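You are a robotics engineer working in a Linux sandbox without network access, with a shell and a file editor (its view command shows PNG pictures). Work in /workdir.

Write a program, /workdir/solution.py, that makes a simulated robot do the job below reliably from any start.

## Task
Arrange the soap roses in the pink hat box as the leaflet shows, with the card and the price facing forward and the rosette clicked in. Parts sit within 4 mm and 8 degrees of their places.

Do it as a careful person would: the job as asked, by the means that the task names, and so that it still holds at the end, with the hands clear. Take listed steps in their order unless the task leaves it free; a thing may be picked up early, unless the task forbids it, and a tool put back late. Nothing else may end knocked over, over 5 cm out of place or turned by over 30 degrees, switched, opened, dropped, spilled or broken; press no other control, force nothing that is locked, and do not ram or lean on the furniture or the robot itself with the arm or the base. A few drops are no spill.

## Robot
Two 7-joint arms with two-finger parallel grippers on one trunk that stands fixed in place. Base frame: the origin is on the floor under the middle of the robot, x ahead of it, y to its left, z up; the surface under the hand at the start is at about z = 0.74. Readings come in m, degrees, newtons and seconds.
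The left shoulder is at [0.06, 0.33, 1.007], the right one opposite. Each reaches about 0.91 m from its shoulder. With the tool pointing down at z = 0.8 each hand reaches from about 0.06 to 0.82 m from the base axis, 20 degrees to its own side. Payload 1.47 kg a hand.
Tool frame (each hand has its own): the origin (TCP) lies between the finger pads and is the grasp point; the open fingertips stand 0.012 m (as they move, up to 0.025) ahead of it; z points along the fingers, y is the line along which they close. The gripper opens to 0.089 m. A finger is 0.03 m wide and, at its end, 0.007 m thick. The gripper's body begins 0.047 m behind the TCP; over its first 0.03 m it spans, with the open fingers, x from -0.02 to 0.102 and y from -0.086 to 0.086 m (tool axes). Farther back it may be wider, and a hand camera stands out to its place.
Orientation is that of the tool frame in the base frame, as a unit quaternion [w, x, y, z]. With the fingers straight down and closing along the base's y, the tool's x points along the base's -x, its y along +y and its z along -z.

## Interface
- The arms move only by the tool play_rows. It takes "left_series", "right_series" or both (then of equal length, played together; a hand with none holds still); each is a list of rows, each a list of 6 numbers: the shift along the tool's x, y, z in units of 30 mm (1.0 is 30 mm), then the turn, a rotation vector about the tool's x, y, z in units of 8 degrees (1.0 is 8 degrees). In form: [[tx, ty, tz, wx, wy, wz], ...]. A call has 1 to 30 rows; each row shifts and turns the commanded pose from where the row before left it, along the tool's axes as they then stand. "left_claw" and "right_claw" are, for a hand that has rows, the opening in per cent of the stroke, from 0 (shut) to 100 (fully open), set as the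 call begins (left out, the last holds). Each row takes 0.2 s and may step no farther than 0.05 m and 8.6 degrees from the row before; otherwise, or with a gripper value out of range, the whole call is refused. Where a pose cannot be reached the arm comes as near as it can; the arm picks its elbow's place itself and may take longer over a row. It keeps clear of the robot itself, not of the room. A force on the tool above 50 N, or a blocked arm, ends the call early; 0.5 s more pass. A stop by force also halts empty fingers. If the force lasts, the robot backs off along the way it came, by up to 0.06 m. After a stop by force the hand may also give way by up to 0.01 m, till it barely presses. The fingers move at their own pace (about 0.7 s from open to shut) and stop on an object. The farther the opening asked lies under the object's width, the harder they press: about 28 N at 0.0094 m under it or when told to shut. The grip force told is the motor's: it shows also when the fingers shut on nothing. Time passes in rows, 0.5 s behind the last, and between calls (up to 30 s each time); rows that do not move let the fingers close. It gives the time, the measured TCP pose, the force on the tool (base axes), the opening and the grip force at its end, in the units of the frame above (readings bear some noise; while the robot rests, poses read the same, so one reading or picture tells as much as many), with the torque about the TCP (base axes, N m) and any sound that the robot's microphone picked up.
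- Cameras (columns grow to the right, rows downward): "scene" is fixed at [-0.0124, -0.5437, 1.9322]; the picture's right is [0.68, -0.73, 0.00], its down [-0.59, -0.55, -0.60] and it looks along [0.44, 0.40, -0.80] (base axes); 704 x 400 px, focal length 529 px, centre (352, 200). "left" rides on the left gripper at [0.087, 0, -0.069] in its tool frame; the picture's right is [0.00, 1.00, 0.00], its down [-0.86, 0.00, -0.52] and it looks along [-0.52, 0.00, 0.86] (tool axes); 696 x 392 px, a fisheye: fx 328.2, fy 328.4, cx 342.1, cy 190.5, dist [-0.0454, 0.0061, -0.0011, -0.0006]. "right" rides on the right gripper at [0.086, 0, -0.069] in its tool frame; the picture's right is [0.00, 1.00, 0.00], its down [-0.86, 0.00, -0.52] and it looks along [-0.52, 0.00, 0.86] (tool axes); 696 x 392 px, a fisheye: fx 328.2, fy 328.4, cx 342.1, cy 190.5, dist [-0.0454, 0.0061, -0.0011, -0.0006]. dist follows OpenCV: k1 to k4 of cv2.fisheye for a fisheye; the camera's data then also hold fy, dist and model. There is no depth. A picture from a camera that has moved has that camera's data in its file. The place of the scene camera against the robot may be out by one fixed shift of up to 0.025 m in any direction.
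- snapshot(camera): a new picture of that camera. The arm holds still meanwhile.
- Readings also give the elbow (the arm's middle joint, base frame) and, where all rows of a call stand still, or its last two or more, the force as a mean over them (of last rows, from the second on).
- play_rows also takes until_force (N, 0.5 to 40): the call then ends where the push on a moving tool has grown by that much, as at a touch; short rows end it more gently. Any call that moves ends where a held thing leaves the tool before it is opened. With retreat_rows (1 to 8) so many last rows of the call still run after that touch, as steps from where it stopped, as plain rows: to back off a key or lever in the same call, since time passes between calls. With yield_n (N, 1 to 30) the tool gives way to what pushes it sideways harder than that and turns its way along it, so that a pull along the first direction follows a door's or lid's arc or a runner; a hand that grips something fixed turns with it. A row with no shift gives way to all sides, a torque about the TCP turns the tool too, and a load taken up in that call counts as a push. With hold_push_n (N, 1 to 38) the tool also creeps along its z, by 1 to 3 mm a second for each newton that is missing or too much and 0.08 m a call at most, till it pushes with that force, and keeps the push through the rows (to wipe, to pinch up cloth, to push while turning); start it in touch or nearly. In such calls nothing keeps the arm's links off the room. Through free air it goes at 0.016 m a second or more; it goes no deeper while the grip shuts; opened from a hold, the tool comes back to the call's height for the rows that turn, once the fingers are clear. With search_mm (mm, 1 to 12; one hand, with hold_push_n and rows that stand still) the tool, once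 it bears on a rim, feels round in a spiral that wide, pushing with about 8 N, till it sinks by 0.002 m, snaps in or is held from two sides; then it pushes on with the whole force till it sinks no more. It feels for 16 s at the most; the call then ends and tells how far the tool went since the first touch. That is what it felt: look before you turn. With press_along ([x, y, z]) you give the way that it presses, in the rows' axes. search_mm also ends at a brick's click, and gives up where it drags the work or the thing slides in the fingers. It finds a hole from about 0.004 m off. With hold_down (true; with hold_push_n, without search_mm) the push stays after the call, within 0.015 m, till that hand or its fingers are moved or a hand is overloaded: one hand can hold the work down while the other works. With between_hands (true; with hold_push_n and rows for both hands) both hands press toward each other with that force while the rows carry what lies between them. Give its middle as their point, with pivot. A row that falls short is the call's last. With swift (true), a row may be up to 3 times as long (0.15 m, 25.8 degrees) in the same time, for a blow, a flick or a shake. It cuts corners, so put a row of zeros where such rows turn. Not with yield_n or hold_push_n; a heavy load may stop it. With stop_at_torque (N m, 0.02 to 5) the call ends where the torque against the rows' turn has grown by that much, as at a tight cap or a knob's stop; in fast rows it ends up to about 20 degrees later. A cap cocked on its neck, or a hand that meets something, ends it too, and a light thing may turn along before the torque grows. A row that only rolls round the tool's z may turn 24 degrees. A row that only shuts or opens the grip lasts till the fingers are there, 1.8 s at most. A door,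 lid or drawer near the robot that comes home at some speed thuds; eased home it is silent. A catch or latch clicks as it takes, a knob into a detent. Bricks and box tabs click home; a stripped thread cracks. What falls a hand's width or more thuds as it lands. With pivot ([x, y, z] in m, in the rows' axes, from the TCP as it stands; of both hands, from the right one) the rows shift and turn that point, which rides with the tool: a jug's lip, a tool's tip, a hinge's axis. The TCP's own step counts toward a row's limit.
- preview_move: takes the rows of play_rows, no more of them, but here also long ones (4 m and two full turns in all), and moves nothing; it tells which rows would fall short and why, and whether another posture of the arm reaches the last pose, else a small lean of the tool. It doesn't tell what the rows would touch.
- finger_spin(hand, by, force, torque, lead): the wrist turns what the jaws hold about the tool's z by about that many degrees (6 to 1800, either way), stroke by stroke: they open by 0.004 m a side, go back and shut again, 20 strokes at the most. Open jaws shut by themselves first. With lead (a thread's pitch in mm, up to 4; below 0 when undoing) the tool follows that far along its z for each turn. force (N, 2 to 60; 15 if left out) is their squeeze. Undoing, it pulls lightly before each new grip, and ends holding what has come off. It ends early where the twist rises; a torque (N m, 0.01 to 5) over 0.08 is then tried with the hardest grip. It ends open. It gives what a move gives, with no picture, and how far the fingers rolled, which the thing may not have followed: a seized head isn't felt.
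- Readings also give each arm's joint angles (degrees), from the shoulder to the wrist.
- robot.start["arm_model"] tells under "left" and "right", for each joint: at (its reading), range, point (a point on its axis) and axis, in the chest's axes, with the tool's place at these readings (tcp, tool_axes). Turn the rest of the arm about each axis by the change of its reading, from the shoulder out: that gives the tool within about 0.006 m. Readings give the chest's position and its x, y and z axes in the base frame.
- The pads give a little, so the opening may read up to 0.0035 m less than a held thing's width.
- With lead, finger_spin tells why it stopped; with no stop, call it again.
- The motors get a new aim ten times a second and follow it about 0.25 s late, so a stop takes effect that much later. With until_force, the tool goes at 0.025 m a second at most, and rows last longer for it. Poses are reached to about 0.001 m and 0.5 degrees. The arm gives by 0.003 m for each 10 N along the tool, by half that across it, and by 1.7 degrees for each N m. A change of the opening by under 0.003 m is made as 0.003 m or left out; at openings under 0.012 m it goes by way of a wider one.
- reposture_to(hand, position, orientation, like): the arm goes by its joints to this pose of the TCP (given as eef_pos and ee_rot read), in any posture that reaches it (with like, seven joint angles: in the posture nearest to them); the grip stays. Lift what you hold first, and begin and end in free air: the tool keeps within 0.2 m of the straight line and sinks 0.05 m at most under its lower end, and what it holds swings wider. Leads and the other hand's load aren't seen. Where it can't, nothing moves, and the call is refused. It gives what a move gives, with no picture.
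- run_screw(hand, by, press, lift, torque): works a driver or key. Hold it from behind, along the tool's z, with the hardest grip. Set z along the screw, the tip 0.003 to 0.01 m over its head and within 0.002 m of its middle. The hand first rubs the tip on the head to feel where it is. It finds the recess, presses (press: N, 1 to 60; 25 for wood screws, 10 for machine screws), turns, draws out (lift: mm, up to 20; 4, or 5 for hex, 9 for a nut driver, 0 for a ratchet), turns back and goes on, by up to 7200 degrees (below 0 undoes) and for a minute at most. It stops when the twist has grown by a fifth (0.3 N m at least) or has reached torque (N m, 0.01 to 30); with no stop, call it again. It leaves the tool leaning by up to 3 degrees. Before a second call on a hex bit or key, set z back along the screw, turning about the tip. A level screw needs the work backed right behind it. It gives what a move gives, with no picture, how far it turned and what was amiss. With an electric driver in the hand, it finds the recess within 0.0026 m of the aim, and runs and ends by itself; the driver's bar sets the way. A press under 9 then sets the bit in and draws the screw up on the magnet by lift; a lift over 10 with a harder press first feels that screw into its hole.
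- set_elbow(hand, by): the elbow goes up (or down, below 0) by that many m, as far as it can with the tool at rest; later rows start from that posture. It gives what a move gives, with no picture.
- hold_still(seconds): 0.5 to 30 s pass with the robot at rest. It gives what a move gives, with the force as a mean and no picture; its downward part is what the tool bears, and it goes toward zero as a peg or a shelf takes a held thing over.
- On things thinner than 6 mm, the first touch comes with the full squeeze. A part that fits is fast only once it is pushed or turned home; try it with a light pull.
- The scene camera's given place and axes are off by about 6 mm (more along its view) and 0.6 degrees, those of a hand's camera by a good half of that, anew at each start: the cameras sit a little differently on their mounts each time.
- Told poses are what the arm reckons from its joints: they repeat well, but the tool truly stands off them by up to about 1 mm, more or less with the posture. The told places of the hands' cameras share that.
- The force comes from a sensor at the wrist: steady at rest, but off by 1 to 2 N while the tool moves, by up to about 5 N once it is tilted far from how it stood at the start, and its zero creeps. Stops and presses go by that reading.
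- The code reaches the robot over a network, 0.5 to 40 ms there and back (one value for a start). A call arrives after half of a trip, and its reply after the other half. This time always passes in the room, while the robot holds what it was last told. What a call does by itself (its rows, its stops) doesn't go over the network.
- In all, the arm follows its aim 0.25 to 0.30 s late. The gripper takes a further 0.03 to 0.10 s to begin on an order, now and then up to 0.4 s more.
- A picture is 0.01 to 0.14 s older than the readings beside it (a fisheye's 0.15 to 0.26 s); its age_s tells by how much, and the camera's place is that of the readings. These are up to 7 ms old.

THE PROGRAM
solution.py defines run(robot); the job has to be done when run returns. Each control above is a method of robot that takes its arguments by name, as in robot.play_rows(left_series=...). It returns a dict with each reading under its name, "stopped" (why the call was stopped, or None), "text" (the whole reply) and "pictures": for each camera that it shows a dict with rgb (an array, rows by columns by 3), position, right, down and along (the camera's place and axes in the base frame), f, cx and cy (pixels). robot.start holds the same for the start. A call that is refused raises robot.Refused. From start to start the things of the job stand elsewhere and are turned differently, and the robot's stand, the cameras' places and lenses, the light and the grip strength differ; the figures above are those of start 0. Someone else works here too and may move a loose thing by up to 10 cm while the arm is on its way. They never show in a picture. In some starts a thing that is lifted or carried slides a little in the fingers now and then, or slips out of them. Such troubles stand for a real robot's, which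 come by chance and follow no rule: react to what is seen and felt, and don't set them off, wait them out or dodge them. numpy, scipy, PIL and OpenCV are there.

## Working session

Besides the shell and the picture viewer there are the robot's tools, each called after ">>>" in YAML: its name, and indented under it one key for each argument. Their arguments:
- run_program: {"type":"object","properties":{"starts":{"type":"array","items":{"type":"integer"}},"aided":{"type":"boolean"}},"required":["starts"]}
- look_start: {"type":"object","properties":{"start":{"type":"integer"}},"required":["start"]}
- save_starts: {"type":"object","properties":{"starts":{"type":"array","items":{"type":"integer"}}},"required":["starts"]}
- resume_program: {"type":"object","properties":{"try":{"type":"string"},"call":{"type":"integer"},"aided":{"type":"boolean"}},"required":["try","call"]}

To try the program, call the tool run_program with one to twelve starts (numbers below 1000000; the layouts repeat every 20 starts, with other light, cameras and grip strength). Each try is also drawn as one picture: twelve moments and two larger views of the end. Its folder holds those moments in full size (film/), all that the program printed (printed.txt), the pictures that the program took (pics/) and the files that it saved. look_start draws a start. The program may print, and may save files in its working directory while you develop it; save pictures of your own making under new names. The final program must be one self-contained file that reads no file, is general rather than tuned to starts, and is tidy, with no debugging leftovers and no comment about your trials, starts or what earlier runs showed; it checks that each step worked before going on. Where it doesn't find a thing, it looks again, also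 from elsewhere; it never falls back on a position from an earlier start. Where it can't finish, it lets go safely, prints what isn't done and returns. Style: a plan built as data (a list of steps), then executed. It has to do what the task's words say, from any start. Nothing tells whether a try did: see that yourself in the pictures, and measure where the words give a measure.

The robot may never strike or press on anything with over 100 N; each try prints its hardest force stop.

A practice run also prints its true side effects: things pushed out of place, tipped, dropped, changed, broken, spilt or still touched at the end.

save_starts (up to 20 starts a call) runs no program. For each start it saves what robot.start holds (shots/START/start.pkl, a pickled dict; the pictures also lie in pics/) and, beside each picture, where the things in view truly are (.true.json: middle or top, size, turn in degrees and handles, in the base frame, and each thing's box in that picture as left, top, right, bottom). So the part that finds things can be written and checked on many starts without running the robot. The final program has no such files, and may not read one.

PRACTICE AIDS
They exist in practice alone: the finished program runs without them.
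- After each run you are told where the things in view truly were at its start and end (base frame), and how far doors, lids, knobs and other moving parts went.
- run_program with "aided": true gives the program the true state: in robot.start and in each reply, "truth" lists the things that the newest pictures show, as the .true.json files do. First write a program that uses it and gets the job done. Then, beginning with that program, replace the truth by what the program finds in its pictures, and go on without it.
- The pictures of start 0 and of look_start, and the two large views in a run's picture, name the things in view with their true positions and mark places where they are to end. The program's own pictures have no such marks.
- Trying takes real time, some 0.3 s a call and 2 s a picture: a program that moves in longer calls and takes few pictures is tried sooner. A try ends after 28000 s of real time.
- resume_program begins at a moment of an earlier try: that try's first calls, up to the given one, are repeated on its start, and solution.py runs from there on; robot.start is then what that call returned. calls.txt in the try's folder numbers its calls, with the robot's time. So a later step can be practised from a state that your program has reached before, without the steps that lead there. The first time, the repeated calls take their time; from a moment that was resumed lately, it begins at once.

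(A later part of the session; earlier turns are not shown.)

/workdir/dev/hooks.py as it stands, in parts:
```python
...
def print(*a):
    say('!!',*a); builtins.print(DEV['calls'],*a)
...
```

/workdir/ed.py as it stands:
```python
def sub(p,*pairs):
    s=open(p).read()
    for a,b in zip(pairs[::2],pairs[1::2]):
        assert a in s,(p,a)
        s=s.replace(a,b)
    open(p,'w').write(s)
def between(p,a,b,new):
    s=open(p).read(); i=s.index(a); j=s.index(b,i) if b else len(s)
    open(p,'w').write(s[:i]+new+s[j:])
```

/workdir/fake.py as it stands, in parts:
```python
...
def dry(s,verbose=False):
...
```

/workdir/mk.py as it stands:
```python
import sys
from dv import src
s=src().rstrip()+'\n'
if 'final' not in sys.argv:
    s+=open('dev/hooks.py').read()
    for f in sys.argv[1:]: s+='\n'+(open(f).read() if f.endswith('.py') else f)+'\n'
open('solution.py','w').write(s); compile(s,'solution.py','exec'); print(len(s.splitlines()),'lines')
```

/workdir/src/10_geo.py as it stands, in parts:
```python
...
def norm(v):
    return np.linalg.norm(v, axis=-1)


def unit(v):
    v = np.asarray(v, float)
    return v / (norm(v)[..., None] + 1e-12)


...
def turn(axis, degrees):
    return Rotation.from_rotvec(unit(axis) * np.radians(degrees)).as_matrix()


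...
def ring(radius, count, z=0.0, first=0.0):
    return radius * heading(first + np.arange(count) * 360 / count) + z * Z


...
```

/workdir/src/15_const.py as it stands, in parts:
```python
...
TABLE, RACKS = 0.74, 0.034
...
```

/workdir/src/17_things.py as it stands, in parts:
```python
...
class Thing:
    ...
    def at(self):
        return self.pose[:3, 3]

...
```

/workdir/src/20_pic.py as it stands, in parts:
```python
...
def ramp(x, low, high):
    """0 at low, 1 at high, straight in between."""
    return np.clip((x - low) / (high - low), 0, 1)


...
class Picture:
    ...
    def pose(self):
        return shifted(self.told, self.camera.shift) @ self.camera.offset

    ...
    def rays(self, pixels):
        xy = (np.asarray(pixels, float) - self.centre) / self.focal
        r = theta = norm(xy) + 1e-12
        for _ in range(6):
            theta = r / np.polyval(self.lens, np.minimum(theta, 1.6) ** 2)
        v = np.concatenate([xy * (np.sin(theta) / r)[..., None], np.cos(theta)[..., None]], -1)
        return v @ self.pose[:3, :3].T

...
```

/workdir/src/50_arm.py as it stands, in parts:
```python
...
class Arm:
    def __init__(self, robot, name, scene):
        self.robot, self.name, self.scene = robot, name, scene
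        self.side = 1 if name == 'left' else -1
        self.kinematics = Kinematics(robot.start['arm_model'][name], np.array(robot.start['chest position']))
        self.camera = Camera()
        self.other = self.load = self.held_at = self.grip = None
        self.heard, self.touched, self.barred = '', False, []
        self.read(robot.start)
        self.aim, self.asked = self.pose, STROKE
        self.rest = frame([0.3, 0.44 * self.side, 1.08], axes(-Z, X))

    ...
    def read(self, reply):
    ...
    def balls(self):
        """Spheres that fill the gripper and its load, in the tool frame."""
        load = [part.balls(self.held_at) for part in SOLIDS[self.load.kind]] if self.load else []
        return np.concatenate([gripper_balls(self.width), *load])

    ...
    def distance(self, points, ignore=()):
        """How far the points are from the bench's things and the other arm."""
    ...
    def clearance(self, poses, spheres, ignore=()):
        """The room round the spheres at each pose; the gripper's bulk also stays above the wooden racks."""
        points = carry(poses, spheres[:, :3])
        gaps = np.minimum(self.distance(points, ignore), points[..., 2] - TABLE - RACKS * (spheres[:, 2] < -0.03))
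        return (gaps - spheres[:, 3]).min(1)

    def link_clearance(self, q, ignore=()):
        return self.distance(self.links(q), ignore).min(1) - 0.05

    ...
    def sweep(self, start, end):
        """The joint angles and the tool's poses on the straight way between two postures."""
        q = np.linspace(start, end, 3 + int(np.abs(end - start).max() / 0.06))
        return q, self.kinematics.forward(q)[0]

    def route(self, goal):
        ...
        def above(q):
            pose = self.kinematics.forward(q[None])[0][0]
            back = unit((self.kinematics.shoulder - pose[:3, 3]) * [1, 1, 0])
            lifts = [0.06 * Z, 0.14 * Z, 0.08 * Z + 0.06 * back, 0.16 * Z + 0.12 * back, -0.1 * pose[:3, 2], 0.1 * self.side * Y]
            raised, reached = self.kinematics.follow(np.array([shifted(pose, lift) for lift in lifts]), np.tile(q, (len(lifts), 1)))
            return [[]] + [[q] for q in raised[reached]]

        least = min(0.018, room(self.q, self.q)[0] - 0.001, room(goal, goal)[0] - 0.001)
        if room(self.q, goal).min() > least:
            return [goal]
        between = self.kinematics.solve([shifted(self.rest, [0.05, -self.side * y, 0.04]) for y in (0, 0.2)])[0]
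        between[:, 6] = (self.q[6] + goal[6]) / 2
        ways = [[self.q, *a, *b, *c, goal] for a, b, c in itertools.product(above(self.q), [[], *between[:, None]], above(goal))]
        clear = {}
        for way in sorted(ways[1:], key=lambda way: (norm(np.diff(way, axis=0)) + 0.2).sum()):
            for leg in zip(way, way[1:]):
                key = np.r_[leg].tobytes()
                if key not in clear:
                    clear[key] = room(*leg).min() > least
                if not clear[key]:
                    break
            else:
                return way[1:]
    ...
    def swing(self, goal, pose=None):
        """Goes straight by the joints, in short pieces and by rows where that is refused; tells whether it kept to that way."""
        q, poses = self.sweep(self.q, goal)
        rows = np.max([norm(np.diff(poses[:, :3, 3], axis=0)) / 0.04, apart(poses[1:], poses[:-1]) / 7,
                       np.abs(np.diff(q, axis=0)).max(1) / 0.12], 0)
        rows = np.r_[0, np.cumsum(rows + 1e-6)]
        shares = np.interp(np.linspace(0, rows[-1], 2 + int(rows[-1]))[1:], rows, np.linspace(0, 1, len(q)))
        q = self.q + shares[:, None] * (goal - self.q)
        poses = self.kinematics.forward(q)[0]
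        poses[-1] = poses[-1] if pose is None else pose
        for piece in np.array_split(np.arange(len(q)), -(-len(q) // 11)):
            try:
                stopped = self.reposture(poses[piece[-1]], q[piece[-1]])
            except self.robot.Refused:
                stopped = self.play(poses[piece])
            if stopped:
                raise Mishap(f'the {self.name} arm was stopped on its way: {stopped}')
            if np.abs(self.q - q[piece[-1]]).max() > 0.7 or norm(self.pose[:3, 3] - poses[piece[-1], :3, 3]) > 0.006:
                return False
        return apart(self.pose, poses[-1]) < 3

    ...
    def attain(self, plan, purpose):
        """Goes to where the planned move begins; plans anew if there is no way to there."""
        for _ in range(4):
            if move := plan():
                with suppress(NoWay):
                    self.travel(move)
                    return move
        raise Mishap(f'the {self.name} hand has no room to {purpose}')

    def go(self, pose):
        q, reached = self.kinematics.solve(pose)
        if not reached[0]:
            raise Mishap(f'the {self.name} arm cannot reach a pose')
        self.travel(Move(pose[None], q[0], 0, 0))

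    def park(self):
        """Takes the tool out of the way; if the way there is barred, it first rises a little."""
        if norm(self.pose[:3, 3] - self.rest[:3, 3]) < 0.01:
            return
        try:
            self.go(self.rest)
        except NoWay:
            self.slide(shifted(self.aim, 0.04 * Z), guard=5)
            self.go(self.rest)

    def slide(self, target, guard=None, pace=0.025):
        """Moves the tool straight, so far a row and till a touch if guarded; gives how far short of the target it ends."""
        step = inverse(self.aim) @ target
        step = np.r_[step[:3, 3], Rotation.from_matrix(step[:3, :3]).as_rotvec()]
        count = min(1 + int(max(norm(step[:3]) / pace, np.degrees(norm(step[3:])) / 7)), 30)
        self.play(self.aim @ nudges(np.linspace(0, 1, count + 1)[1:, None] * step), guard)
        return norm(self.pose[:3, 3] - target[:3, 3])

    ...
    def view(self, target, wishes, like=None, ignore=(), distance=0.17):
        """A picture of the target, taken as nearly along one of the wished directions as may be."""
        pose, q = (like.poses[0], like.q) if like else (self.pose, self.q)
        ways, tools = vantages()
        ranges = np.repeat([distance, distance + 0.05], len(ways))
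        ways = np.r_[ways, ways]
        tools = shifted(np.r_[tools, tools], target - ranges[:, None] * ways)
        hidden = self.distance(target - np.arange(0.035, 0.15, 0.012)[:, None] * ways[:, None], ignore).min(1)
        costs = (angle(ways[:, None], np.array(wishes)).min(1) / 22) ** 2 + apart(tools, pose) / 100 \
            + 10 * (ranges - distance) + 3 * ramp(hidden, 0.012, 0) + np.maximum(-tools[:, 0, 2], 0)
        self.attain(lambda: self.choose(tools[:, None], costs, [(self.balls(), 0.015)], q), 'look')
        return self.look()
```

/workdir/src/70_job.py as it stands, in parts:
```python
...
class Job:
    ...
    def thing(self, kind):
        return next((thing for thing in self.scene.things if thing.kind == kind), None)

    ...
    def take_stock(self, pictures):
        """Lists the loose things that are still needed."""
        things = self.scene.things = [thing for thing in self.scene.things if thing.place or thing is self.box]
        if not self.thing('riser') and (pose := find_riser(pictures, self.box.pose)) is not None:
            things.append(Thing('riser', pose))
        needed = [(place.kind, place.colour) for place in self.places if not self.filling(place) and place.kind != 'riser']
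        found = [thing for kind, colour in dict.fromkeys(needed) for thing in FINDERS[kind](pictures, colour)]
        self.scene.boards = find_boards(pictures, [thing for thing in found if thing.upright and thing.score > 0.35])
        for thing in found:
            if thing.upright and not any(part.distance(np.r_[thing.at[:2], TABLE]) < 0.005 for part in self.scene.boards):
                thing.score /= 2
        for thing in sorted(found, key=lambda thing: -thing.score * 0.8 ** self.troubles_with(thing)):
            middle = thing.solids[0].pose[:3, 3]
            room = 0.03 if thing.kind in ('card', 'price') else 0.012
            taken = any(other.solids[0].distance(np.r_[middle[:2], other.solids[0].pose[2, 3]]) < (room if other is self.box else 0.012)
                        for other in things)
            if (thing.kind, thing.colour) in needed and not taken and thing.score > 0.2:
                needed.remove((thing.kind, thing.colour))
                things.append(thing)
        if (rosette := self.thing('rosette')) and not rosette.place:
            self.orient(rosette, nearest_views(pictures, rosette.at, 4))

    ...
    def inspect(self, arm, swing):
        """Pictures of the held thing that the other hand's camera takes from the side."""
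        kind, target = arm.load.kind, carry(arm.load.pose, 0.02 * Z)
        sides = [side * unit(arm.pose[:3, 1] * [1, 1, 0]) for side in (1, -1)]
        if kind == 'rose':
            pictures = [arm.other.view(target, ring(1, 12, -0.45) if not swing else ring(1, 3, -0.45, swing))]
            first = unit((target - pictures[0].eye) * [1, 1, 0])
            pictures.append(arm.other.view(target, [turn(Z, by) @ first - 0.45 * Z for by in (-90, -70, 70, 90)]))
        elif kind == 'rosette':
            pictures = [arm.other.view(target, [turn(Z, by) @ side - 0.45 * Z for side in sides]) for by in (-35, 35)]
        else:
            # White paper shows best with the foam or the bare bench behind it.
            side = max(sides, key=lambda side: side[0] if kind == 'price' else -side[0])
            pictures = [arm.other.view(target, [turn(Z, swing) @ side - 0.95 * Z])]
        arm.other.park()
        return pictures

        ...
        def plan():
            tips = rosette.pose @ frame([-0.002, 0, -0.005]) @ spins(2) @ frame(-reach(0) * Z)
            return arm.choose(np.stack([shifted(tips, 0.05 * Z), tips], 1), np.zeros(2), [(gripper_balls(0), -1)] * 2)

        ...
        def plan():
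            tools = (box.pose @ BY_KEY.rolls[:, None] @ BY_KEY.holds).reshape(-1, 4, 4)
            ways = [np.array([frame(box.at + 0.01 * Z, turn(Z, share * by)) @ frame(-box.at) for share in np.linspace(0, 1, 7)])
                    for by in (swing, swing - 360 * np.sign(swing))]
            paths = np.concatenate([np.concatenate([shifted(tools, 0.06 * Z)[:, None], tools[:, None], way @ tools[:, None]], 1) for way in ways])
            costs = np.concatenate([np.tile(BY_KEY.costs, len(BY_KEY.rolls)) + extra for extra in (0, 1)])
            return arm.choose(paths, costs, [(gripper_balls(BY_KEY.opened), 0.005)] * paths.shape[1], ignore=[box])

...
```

```bash
cd /workdir && cat > t12.py <<'EOF'
import sys; S=int(sys.argv[1]); sys.argv=sys.argv[:1]
exec(open('fake.py').read().split("if __name__")[0])
_r=Arm.route
def route(s,goal):
    r=_r(s,goal)
    if r is None:
        sp=s.balls(); q,P=s.sweep(s.q,goal)
        print('NOROUTE',s.name,np.degrees(s.q).round(),'->',np.degrees(goal).round(),s.pose[:3,3],P[-1][:3,3],'other',s.other.pose[:3,3],np.degrees(s.other.q).round())
        print('  tool',(s.clearance(P,sp)*1000).round()[::2],'\n  link',(s.link_clearance(q)*1000).round()[::2])
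    return r
Arm.route=route
_c=Arm.choose
def choose(s,*a,**k):
    r=_c(s,*a,**k)
    if r is None and sys._getframe(2).f_code.co_name=='attain': print('NOCHOICE',s.name,s.pose[:3,3],'other',s.other.pose[:3,3],a[0][np.argmin(a[1]),0,:3,3])
    return r
Arm.choose=choose
_s=Arm.swing
def swing(s,*a):
    r=_s(s,*a)
    if not r: print('SWINGOFF')
    return r
Arm.swing=swing
dry(S)
EOF
(python t12.py 21 > a.txt 2>&1 &) ; python t12.py 38 > b.txt 2>&1; sleep 3; cat a.txt b.txt | cut -c1-260
```

```text
NOROUTE left [ -7.  22.   0. 120.  66.  83. -77.] -> [ 62.  49.  -0.  77. -49. 108.  75.] [0.5028 0.1662 0.8938] [0.4598 0.0021 0.8918] other [0.4884 0.0805 0.9144] [44. 26.  0. 91.  0. 63. 54.]
  tool [ 26.  12.  10.   6.  13.   7.  -0.  -7. -17. -26. -37. -42. -45. -41. -37. -29. -20. -14.  -7.   1.   9.   9.   7.  23.] 
  link [168. 190. 213. 130. 109.  88.  65.  43.  20.  -4. -28. -52. -68. -61. -45. -25. -14.  -9.  -6.  -4.   3.  13.  17.  25.]
NOROUTE left [ -7.  22.   0. 120.  66.  83. -77.] -> [ 61.  69.  -0.  50. -53. 122.  97.] [0.5028 0.1662 0.8938] [ 0.4754 -0.0089  0.8701] other [0.4884 0.0805 0.9144] [44. 26.  0. 91.  0. 63. 54.]
  tool [ 26.  13.   5.   4.   4.   8.  -3. -10. -20. -20. -24. -30. -38. -42. -43. -34. -29. -38. -39. -24. -23.  -7.  -8.  -8. -10.  11.  30.] 
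  link [168. 187. 207. 137. 119. 100.  82.  64.  45.  26.   5. -18. -41. -64. -83. -71. -48. -23.  -4.  14.  24.  30.  37.  46.  58.  69.  79.]
NOROUTE right [  5.  19.   0. 121.  97.  59. -73.] -> [ 30.  31.   1. 140.  13. -67. -53.] [ 0.6107 -0.112   0.9268] [ 0.5839 -0.085   0.915 ] other [ 0.6588 -0.0437  0.9741] [  37.   45.   -0.   54.  -18.   74. -119.]
  tool [34. 48. 36. 44. 30. 12.  1. -5. -6. -4.  2. 11. 21. 21. 34. 43. 25.  9. 12. 29.] 
  link [226. 224. 223. 223. 223. 221. 212. 203. 195. 186. 178. 170. 162. 154. 147. 140. 133. 126. 119. 113.]
NOROUTE right [  5.  19.   0. 121.  97.  59. -73.] -> [  49.   24.   -0.  108.  -89.   60. -116.] [ 0.6107 -0.112   0.9268] [0.5956 0.0098 0.9492] other [ 0.6588 -0.0437  0.9741] [  37.   45.   -0.   54.  -18.   74. -119.]
  tool [ 34.  27.  21.  22.  24.  17.   7.  15.  21.  22.  10.  -1. -11. -23. -28. -24. -14.  -5.   5.  17.  15.  14.  16.  22.  28.  25.  25.  24.  27.] 
  link [226. 232. 239. 247. 255.  99.  89.  80.  71.  63.  56.  50.  46.  42.  41.  41.  42.  46.  50.  47.  43.  39.  37.  35.  30.  25.  22.  21.  20.]
NOROUTE right [  5.  19.   0. 121.  97.  59. -73.] -> [  53.   18.   -0.  115.  -86.   64. -114.] [ 0.6107 -0.112   0.9268] [0.5463 0.0098 0.9579] other [ 0.6588 -0.0437  0.9741] [  37.   45.   -0.   54.  -18.   74. -119.]
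  tool [ 34.  25.  20.  25.  16.   4.   5.  16.  27.  16.   7.  -2. -11. -12.  -6.   5.  19.  25.  22.  18.  13.   5.   2.   9.  18.  28.  37.  49.] 
  link [226. 234. 242. 251. 260.  97.  88.  79.  72.  66.  61.  58.  57.  57.  59.  63.  60.  55.  51.  49.  46.  40.  36.  33.  31.  31.  27.  23.]
NOROUTE right [  5.  19.   0. 121.  97.  59. -73.] -> [  40.    7.    0.  145. -144.   58.  139.] [ 0.6107 -0.112   0.9268] [ 0.5305 -0.0637  0.9203] other [ 0.6588 -0.0437  0.9741] [  37.   45.   -0.   54.  -18.   74. -119.]
  tool [34. 31. 36. 41. 34. 41. 48. 51. 46. 43. 36. 30. 23.  9.  0. -2. -3. 10. 13. 18. 27. 31. 35. 34. 40. 45. 55. 61. 44. 28. 16. 10. 13. 23. 34. 31.] 
  link [226. 229. 233. 237. 241. 246. 250. 254. 259. 261. 260. 259. 258. 258. 257. 256. 255. 254. 253. 252. 251. 250. 249. 248. 247. 246. 245. 245. 244. 243. 242. 241. 240. 239. 238. 237.]
   21 pink rose in outer hole 5 the right hand has no room to look [(array([0.36, 0.16, 0.76]), array([ 0.3, -0.9, -0.1])), (array([ 0.76, -0.35,  0.76]), array([-0.7, -0.7, -0.1]))]
NOROUTE right [-25. -42.  -0. 134.   0.  88. -25.] -> [ 55.  63.  -0.  46. -58. 111.  53.] [ 0.3  -0.44  1.08] [0.5656 0.0125 0.9311] other [ 0.6172 -0.0657  0.9749] [  40.   50.   -0.   42.  -12.   87. -105.]
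  tool [313. 304. 292. 278. 264. 252. 242.  85.  30. -26. -69. -74. -72. -40. -27.  -8.  37.] 
  link [385. 362. 340. 321. 308. 302. 304. 122.  71.  19. -37. -92. -72. -65. -43. -24.   5.]
NOROUTE right [-25. -42.  -0. 134.   0.  88. -25.] -> [ 59.  56.  -0.  58. -54. 112.  59.] [ 0.3  -0.44  1.08] [0.5177 0.021  0.9311] other [ 0.5703 -0.0544  0.9754] [38. 36. -0. 65. -3. 79. 59.]
  tool [313. 302. 289. 274. 260. 247. 199.  75.  15. -47. -73. -62. -53. -26.  -4.  33.] 
  link [385. 361. 339. 322. 311. 308. 315. 111.  56.   3. -58. -82. -54. -30.   7.  31.]
NOROUTE left [-25. -42.  -0. 134.   0.  88. -25.] -> [ 59.  50.  -0.  68. -53. 110.  68.] [0.3  0.44 1.08] [0.5014 0.0014 0.9268] other [0.5476 0.0779 0.9748] [  43.   26.   -0.   83.  -11.   63. -138.]
  tool [ 96. 102. 112. 126. 145. 170.  99.  47.  -3. -34. -56. -58. -40. -10.  12.] 
  link [142. 149. 163. 184. 211. 220. 226.  64.   7. -50. -62. -75. -51. -17.  10.]
NOROUTE left [-25. -42.  -0. 134.   0.  88. -25.] -> [ 68.  32.  -0.  99. -65.  88.  67.] [0.3  0.44 1.08] [ 0.4553 -0.0518  0.9291] other [ 0.5348 -0.0175  0.9754] [34. 16. -0. 96. -1. 65. 59.]
  tool [ 96. 104. 116. 133. 156. 185. 219. 113.  60.  13.  -0. -21. -19.  -8.  31.] 
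  link [142. 154. 172. 197. 219. 216. 220. 230. 107.  60.  23.  16.  23.  51. 272.]
NOROUTE right [-25. -42.  -0. 134.   0.  88. -25.] -> [ 70.  40.  -0.  90. -65.  95.  79.] [ 0.3  -0.44  1.08] [0.4499 0.0754 0.9187] other [0.527 0.029 0.975] [ 37.  17.  -0.  94. -11.  71. -59.]
  tool [313. 299. 283. 266. 250. 236. 225. 114.  61.   9. -33. -37. -28. -32. -16.  10.  38.] 
  link [385. 365. 347. 333. 325. 325. 332. 348.  98.  51.  15. -20. -21.  -1.  33.  58.  91.]
NOROUTE right [-25. -42.  -0. 134.   0.  88. -25.] -> [ 67.  28.  -0. 100. -61.  84.  48.] [ 0.3  -0.44  1.08] [0.4507 0.0612 0.9438] other [0.527 0.029 0.975] [ 37.  17.  -0.  94. -11.  71. -59.]
  tool [313. 297. 279. 261. 245. 232. 226.  83.  28. -13. -29. -34. -24. -14.  23.] 
  link [385. 365. 348. 336. 331. 334. 346. 129.  83.  40.   2.  -8.  -4.  21.  56.]
NOROUTE left [-25. -42.  -0. 134.   0.  88. -25.] -> [ 63.  33.  -0.  93. -67.  87.  60.] [0.3  0.44 1.08] [ 0.5079 -0.0515  0.963 ] other [ 0.581  -0.0165  1.0077] [  36.   15.   -0.   96.  -19.   56. -109.]
  tool [ 96. 101. 111. 127. 149. 178. 213.  83.  26. -24. -26. -44. -28.  14.] 
  link [142. 153. 171. 195. 219. 217. 222. 116.  65.  22.  -9. -21.  -2.  35.]
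21 rT:0.4 lP:2.4 rF:0.7 lH:0.8 lH:0.7 lH:1.8 rS:2.0 rS:2.1 rS:4.2 rS:2.0 lS:3.0 lS:3.2 rS:2.1 lH:0.5 lH:0.6 lH:0.3 lS:1.9 lS:2.9 rF:1.2 calls 788 short 0 swings 334 sep 30 (180, 37) 90 89 60 60 90 60 60 60 91 89 90 59 59 60 (30, 37) 64s
NOROUTE right [-25. -42.  -0. 134.  -0.  88. -25.] -> [ 65.  40.  -0.  89. -68.  91.  77.] [ 0.3  -0.44  1.08] [0.4987 0.0574 0.9181] other [0.5745 0.0093 0.9736] [ 39.  29.  -0.  78. -19.  76. -67.]
  tool [302. 288. 272. 256. 240. 227. 219.  78.  24. -25. -40. -28. -26. -25.  -6.  15.] 
  link [378. 358. 341. 328. 322. 325. 336. 120.  73.  28. -17. -37. -30.   4.  19.  48.]
   38 cream rose in outer hole 2 no hand can bring it there [(array([0.93, 0.37, 0.75]), array([ 0.2,  0.9, -0.2]))]
NOROUTE left [-25. -42.  -0. 134.  -0.  88. -25.] -> [ 66.  36.  -0.  93. -66.  88.  65.] [0.3  0.44 1.08] [ 0.4768 -0.0658  0.9286] other [ 0.556  -0.0292  0.9748] [32. 19. -0. 92. -2. 67. -5.]
  tool [ 96. 103. 114. 130. 153. 182. 217. 120.  65.  18.  -2. -14. -21.  13.  38.] 
  link [142. 153. 171. 196. 219. 217. 222. 233. 113.  62.  23.  11.  19.  47.  80.]
NOROUTE left [-25. -42.  -0. 134.  -0.  88. -25.] -> [ 63.  26.  -0.  98. -60.  80.  30.] [0.3  0.44 1.08] [ 0.4835 -0.0545  0.9543] other [ 0.556  -0.0292  0.9748] [32. 19. -0. 92. -2. 67. -5.]
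  tool [ 96. 103. 115. 133. 157. 187. 225. 130.  75.  31. -11. -28.  -9.  -1.] 
  link [142. 153. 171. 196. 219. 215. 218. 227. 128.  79.  39.  15.   8.  20.]
NOROUTE left [-25. -42.  -0. 134.  -0.  88. -25.] -> [ 68.  51.  -0.  77. -67. 100.  92.] [0.3  0.44 1.08] [ 0.4836 -0.0829  0.9062] other [ 0.556  -0.0292  0.9748] [32. 19. -0. 92. -2. 67. -5.]
  tool [ 96. 101. 108. 119. 134. 154. 178. 207. 237.  86.  37. -12. -41. -34. -30. -29.   4.  25.] 
  link [142. 149. 161. 179. 202. 219. 220. 226. 237. 118.  72.  33.  -5. -15.   6.  39.  63. 232.]
NOROUTE left [  6.  25.   0. 110.  74.  78. -68.] -> [  27.    7.   -0.  149.  154.   59. -141.] [0.5498 0.0604 0.9283] [0.4903 0.0314 0.8992] other [ 0.556  -0.0292  0.9748] [32. 19. -0. 92. -2. 67. -5.]
  tool [32. 14.  1. -5. -6. -8. -9. -9. -5. -2.  8. 23. 29.] 
  link [238. 242. 246. 249. 252. 251. 247. 243. 238. 234. 230. 226. 223.]
NOROUTE right [  0.   8.   0. 130.  92.  62. -70.] -> [  50.   12.   -0.  120.  -88.   61. -116.] [ 0.5687 -0.1483  0.9602] [ 0.5535 -0.0265  0.9827] other [ 0.6154 -0.0798  1.0082] [  40.   45.   -0.   47.  -12.   83. -131.]
  tool [ 31.  36.  19.  19.  23.  35.  38.  46.  51.  42.  30.  15.  -1. -16. -27. -29. -21.  -8.   2.  12.  22.  27.  31.  31.  25.  21.  18.  24.] 
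  link [253. 259. 267. 274. 282. 113. 102.  91.  81.  72.  63.  56.  49.  44.  41.  39.  39.  42.  46.  51.  56.  53.  46.  40.  36.  33.  31.  28.]
NOROUTE right [  0.   8.   0. 130.  92.  62. -70.] -> [  35.    2.    0.  148. -149.   56.  141.] [ 0.5687 -0.1483  0.9602] [ 0.533  -0.1     0.9311] other [ 0.6154 -0.0798  1.0082] [  40.   45.   -0.   47.  -12.   83. -131.]
  tool [31. 51. 44. 36. 43. 56. 75. 73. 68. 64. 56. 51. 47. 46. 43. 41. 41. 43. 47. 46. 47. 49. 51. 52. 57. 61. 69. 80. 79. 68. 51. 34. 21. 12. 10. 15. 25.] 
  link [253. 255. 258. 261. 264. 268. 271. 275. 278. 282. 285. 284. 282. 281. 279. 278. 276. 275. 273. 272. 270. 269. 268. 266. 265. 263. 262. 260. 259. 258. 256. 255. 253. 252. 251. 249. 248.]
NOROUTE right [  55.    6.   -0.  126.  -85.   65. -116.] -> [-25. -42.  -0. 134.  -0.  88. -25.] [ 0.5043 -0.0265  0.9914] [ 0.3  -0.44  1.08] other [ 0.6154 -0.0798  1.0082] [  40.   45.   -0.   47.  -12.   83. -131.]
  tool [ 38.  -7.  -9.  -3.  23.  40.  60.  93. 132. 217. 231. 249. 267. 285. 302.] 
  link [ 38.  41.  42.  56.  70.  94. 117. 145. 353. 345. 342. 345. 352. 364. 378.]
NOROUTE right [  55.    2.    0.  125.  -82.   66. -122.] -> [-25. -42.  -0. 134.  -0.  88. -25.] [ 0.5043 -0.0265  1.0314] [ 0.3  -0.44  1.08] other [ 0.6154 -0.0798  1.0082] [  40.   45.   -0.   47.  -12.   83. -131.]
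  tool [ 11. -20. -10. -12.  12.  33.  51.  80. 115. 152. 230. 242. 256. 272. 287. 302.] 
  link [ 26.  34.  39.  55.  69.  91. 113. 138. 362. 352. 347. 346. 349. 356. 366. 378.]
   38 red rose in inner hole 2 the right arm found no free way [(array([ 0.62, -0.08,  0.96]), array([ 0. ,  0.1, -1. ])), (array([0.7 , 0.42, 0.76]), array([-0.5, -0.9, -0.1]))]
38 lT:0.5 lP:3.5 rF:0.8 lH:1.6 lH:1.5 lH:3.1 rS:2.2 lS:2.2 rS:2.2 rS:2.1 rS:2.0 NONE lS:2.1 lH:0.9 lS:2.5 rS:2.2 rS:2.4 lS:2.1 rF:1.0 calls 802 short 0 swings 358 sep 30 (180, 37) 90 89 90 89 90 60 91 90 60 59 89 90 91 (60, 38) 67s
```

```bash
cd /workdir && python - <<'EOF'
from ed import *
sub('src/50_arm.py',"self.heard, self.touched, self.barred = '', False, []","self.heard, self.touched, self.barred, self.trail = '', False, [], []",
"""        clear = {}
""","""        ways += [[self.q, *self.trail[:k + 1], goal] for k in range(len(self.trail))]
        clear = {}
""",
"""            lifts = [0.06 * Z, 0.14 * Z, 0.08 * Z + 0.06 * back, 0.16 * Z + 0.12 * back, -0.1 * pose[:3, 2], 0.1 * self.side * Y]
""","""            away = unit((pose[:3, 3] - self.other.pose[:3, 3]) * [1, 1, 0])
            lifts = [0.06 * Z, 0.14 * Z, 0.08 * Z + 0.06 * back, 0.16 * Z + 0.12 * back, -0.1 * pose[:3, 2],
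                     0.1 * self.side * Y, 0.08 * away + 0.02 * Z]
""",
"""        q, poses = self.sweep(self.q, goal)
        rows =""","""        self.trail = [self.q, *self.trail[:5]]
        q, poses = self.sweep(self.q, goal)
        rows =""",
"        for _ in range(4):\n            if move := plan():","        for _ in range(6):\n            if move := plan():",
"""        self.attain(lambda: self.choose(tools[:, None], costs, [(self.balls(), 0.015)], q), 'look')""",
"""        if norm(self.other.pose[:3, 3] - target) < 0.15:
            wrists = tools[:, 1, 3] - 0.2 * tools[:, 1, 2]
            costs += 4 * ramp(self.side * (wrists - target[1]), 0.1, -0.02)
        self.attain(lambda: self.choose(tools[:, None], costs, [(self.balls(), 0.015)], q), 'look')""")
between('src/50_arm.py','    def park(self)','    def slide(','''    def park(self):
        if norm(self.pose[:3, 3] - self.rest[:3, 3]) > 0.01:
            self.go(self.rest)

''')
EOF
(python t12.py 21 > a.txt 2>&1 &) ; python t12.py 38 > b.txt 2>&1; sleep 3; cat a.txt b.txt | grep -v -E "^  (tool|link)" | cut -c1-260
```

```text
NOROUTE right [  5.  19.   0. 121.  97.  59. -73.] -> [ 30.  31.   1. 140.  13. -67. -53.] [ 0.6107 -0.112   0.9268] [ 0.5839 -0.085   0.915 ] other [ 0.6588 -0.0437  0.9741] [  37.   45.   -0.   54.  -18.   74. -119.]
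21 rT:0.4 lP:2.4 rF:0.7 lH:0.8 lH:0.7 lH:1.8 rS:2.0 rS:2.3 rS:4.2 rS:2.0 lS:3.0 lS:3.2 rS:2.2 lH:0.5 lH:0.6 lH:0.3 lS:1.9 lS:2.9 rF:1.1 calls 793 short 0 swings 332 sep 30 (180, 37) 90 89 30 60 60 90 60 60 60 60 60 90 59 59 60 (60, 37) 59s
NOROUTE right [  6.  24.   0. 108.  71.  75. -52.] -> [  27.    5.   -0.  147.  158.   52. -129.] [ 0.5659 -0.0718  0.9393] [ 0.5041 -0.0387  0.9062] other [0.575  0.0137 0.9745] [ 35.  23.  -0.  87. -10.  67. -88.]
   38 cream rose in outer hole 2 no hand can bring it there [(array([0.93, 0.37, 0.75]), array([ 0.2,  0.9, -0.2]))]
38 lT:0.5 lP:3.5 rF:0.8 lH:1.6 lH:1.5 lH:3.1 rS:2.2 lS:2.2 rS:2.2 rS:2.1 rS:2.0 NONE lS:2.1 lH:0.9 lS:2.5 rS:2.2 rS:2.4 lS:2.4 rF:0.9 calls 793 short 0 swings 344 sep 30 (180, 37) 90 89 90 89 89 60 60 60 60 59 59 90 61 91 (60, 38) 62s
```

```bash
cd /workdir && python - <<'EOF'
from ed import *
sub('src/70_job.py',"""            if thing.upright and not any(part.distance(np.r_[thing.at[:2], TABLE]) < 0.005 for part in self.scene.boards):
                thing.score /= 2
""","""            on_board = any(part.distance(np.r_[thing.at[:2], TABLE]) < 0.005 for part in self.scene.boards)
            if thing.upright and not on_board or thing.at[0] > 0.87 or abs(thing.at[1]) > 0.54:
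                thing.score /= 2
""")
between('src/70_job.py',"        if kind == 'rose':\n            pictures = [arm.other.view(target, ring","        else:\n            # White paper",
"""        if kind in ('rose', 'rosette'):
            firsts = ring(1, 12) if kind == 'rose' and not swing else [turn(Z, swing + by) @ side for side in sides for by in (-25, 25)]
            pictures = [arm.other.view(target, firsts - 0.45 * Z)]
            first = unit((target - pictures[0].eye) * [1, 1, 0])
            pictures.append(arm.other.view(target, [turn(Z, by) @ first - 0.45 * Z for by in (-90, -75, 75, 90)]))
""")
EOF
sed -i 's/for side in sides for by in (-25, 25)\]$/for side in sides for by in (-25, 25)]/; s/firsts - 0.45 \* Z/np.array(firsts) - 0.45 * Z/' src/70_job.py; (python t12.py 22 > a.txt 2>&1 &) ; python t12.py 38 > b.txt 2>&1; sleep 3; cat a.txt b.txt | grep -v -E "^  (tool|link)" | cut -c1-260; python mk.py "DEV['keep']=1"
```

```text
22 lT:0.4 rPT:10.1 rF:0.7 rH:0.7 rH:1.6 lS:2.5 lH:0.4 lS:2.0 rS:2.3 rS:2.2 lS:4.5 lS:5.1 lS:2.9 rH:0.5 rH:0.6 lS:2.0 rS:2.3 lS:4.0 rF:0.5 calls 811 short 0 swings 343 sep 60 (180, 37) 90 90 60 60 60 60 60 60 60 60 90 60 61 61 60 (60, 37) 60s
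NOROUTE right [  6.  24.   0. 108.  71.  75. -52.] -> [  27.    5.   -0.  147.  158.   52. -129.] [ 0.5659 -0.0718  0.9393] [ 0.5041 -0.0387  0.9062] other [0.575  0.0137 0.9745] [ 35.  23.  -0.  87. -10.  67. -88.]
38 lT:0.5 lP:3.5 rF:0.8 lH:1.6 lH:1.5 lH:3.1 rS:2.2 lS:2.2 rS:2.2 rS:2.1 rS:2.0 rS:2.2 lS:2.2 lH:0.9 lS:2.5 rS:2.2 rS:2.4 lS:2.4 rF:0.9 calls 845 short 0 swings 371 sep 60 (180, 37) 90 89 90 89 89 60 60 60 60 60 59 59 90 61 91 (60, 38) 62s
2051 lines
```

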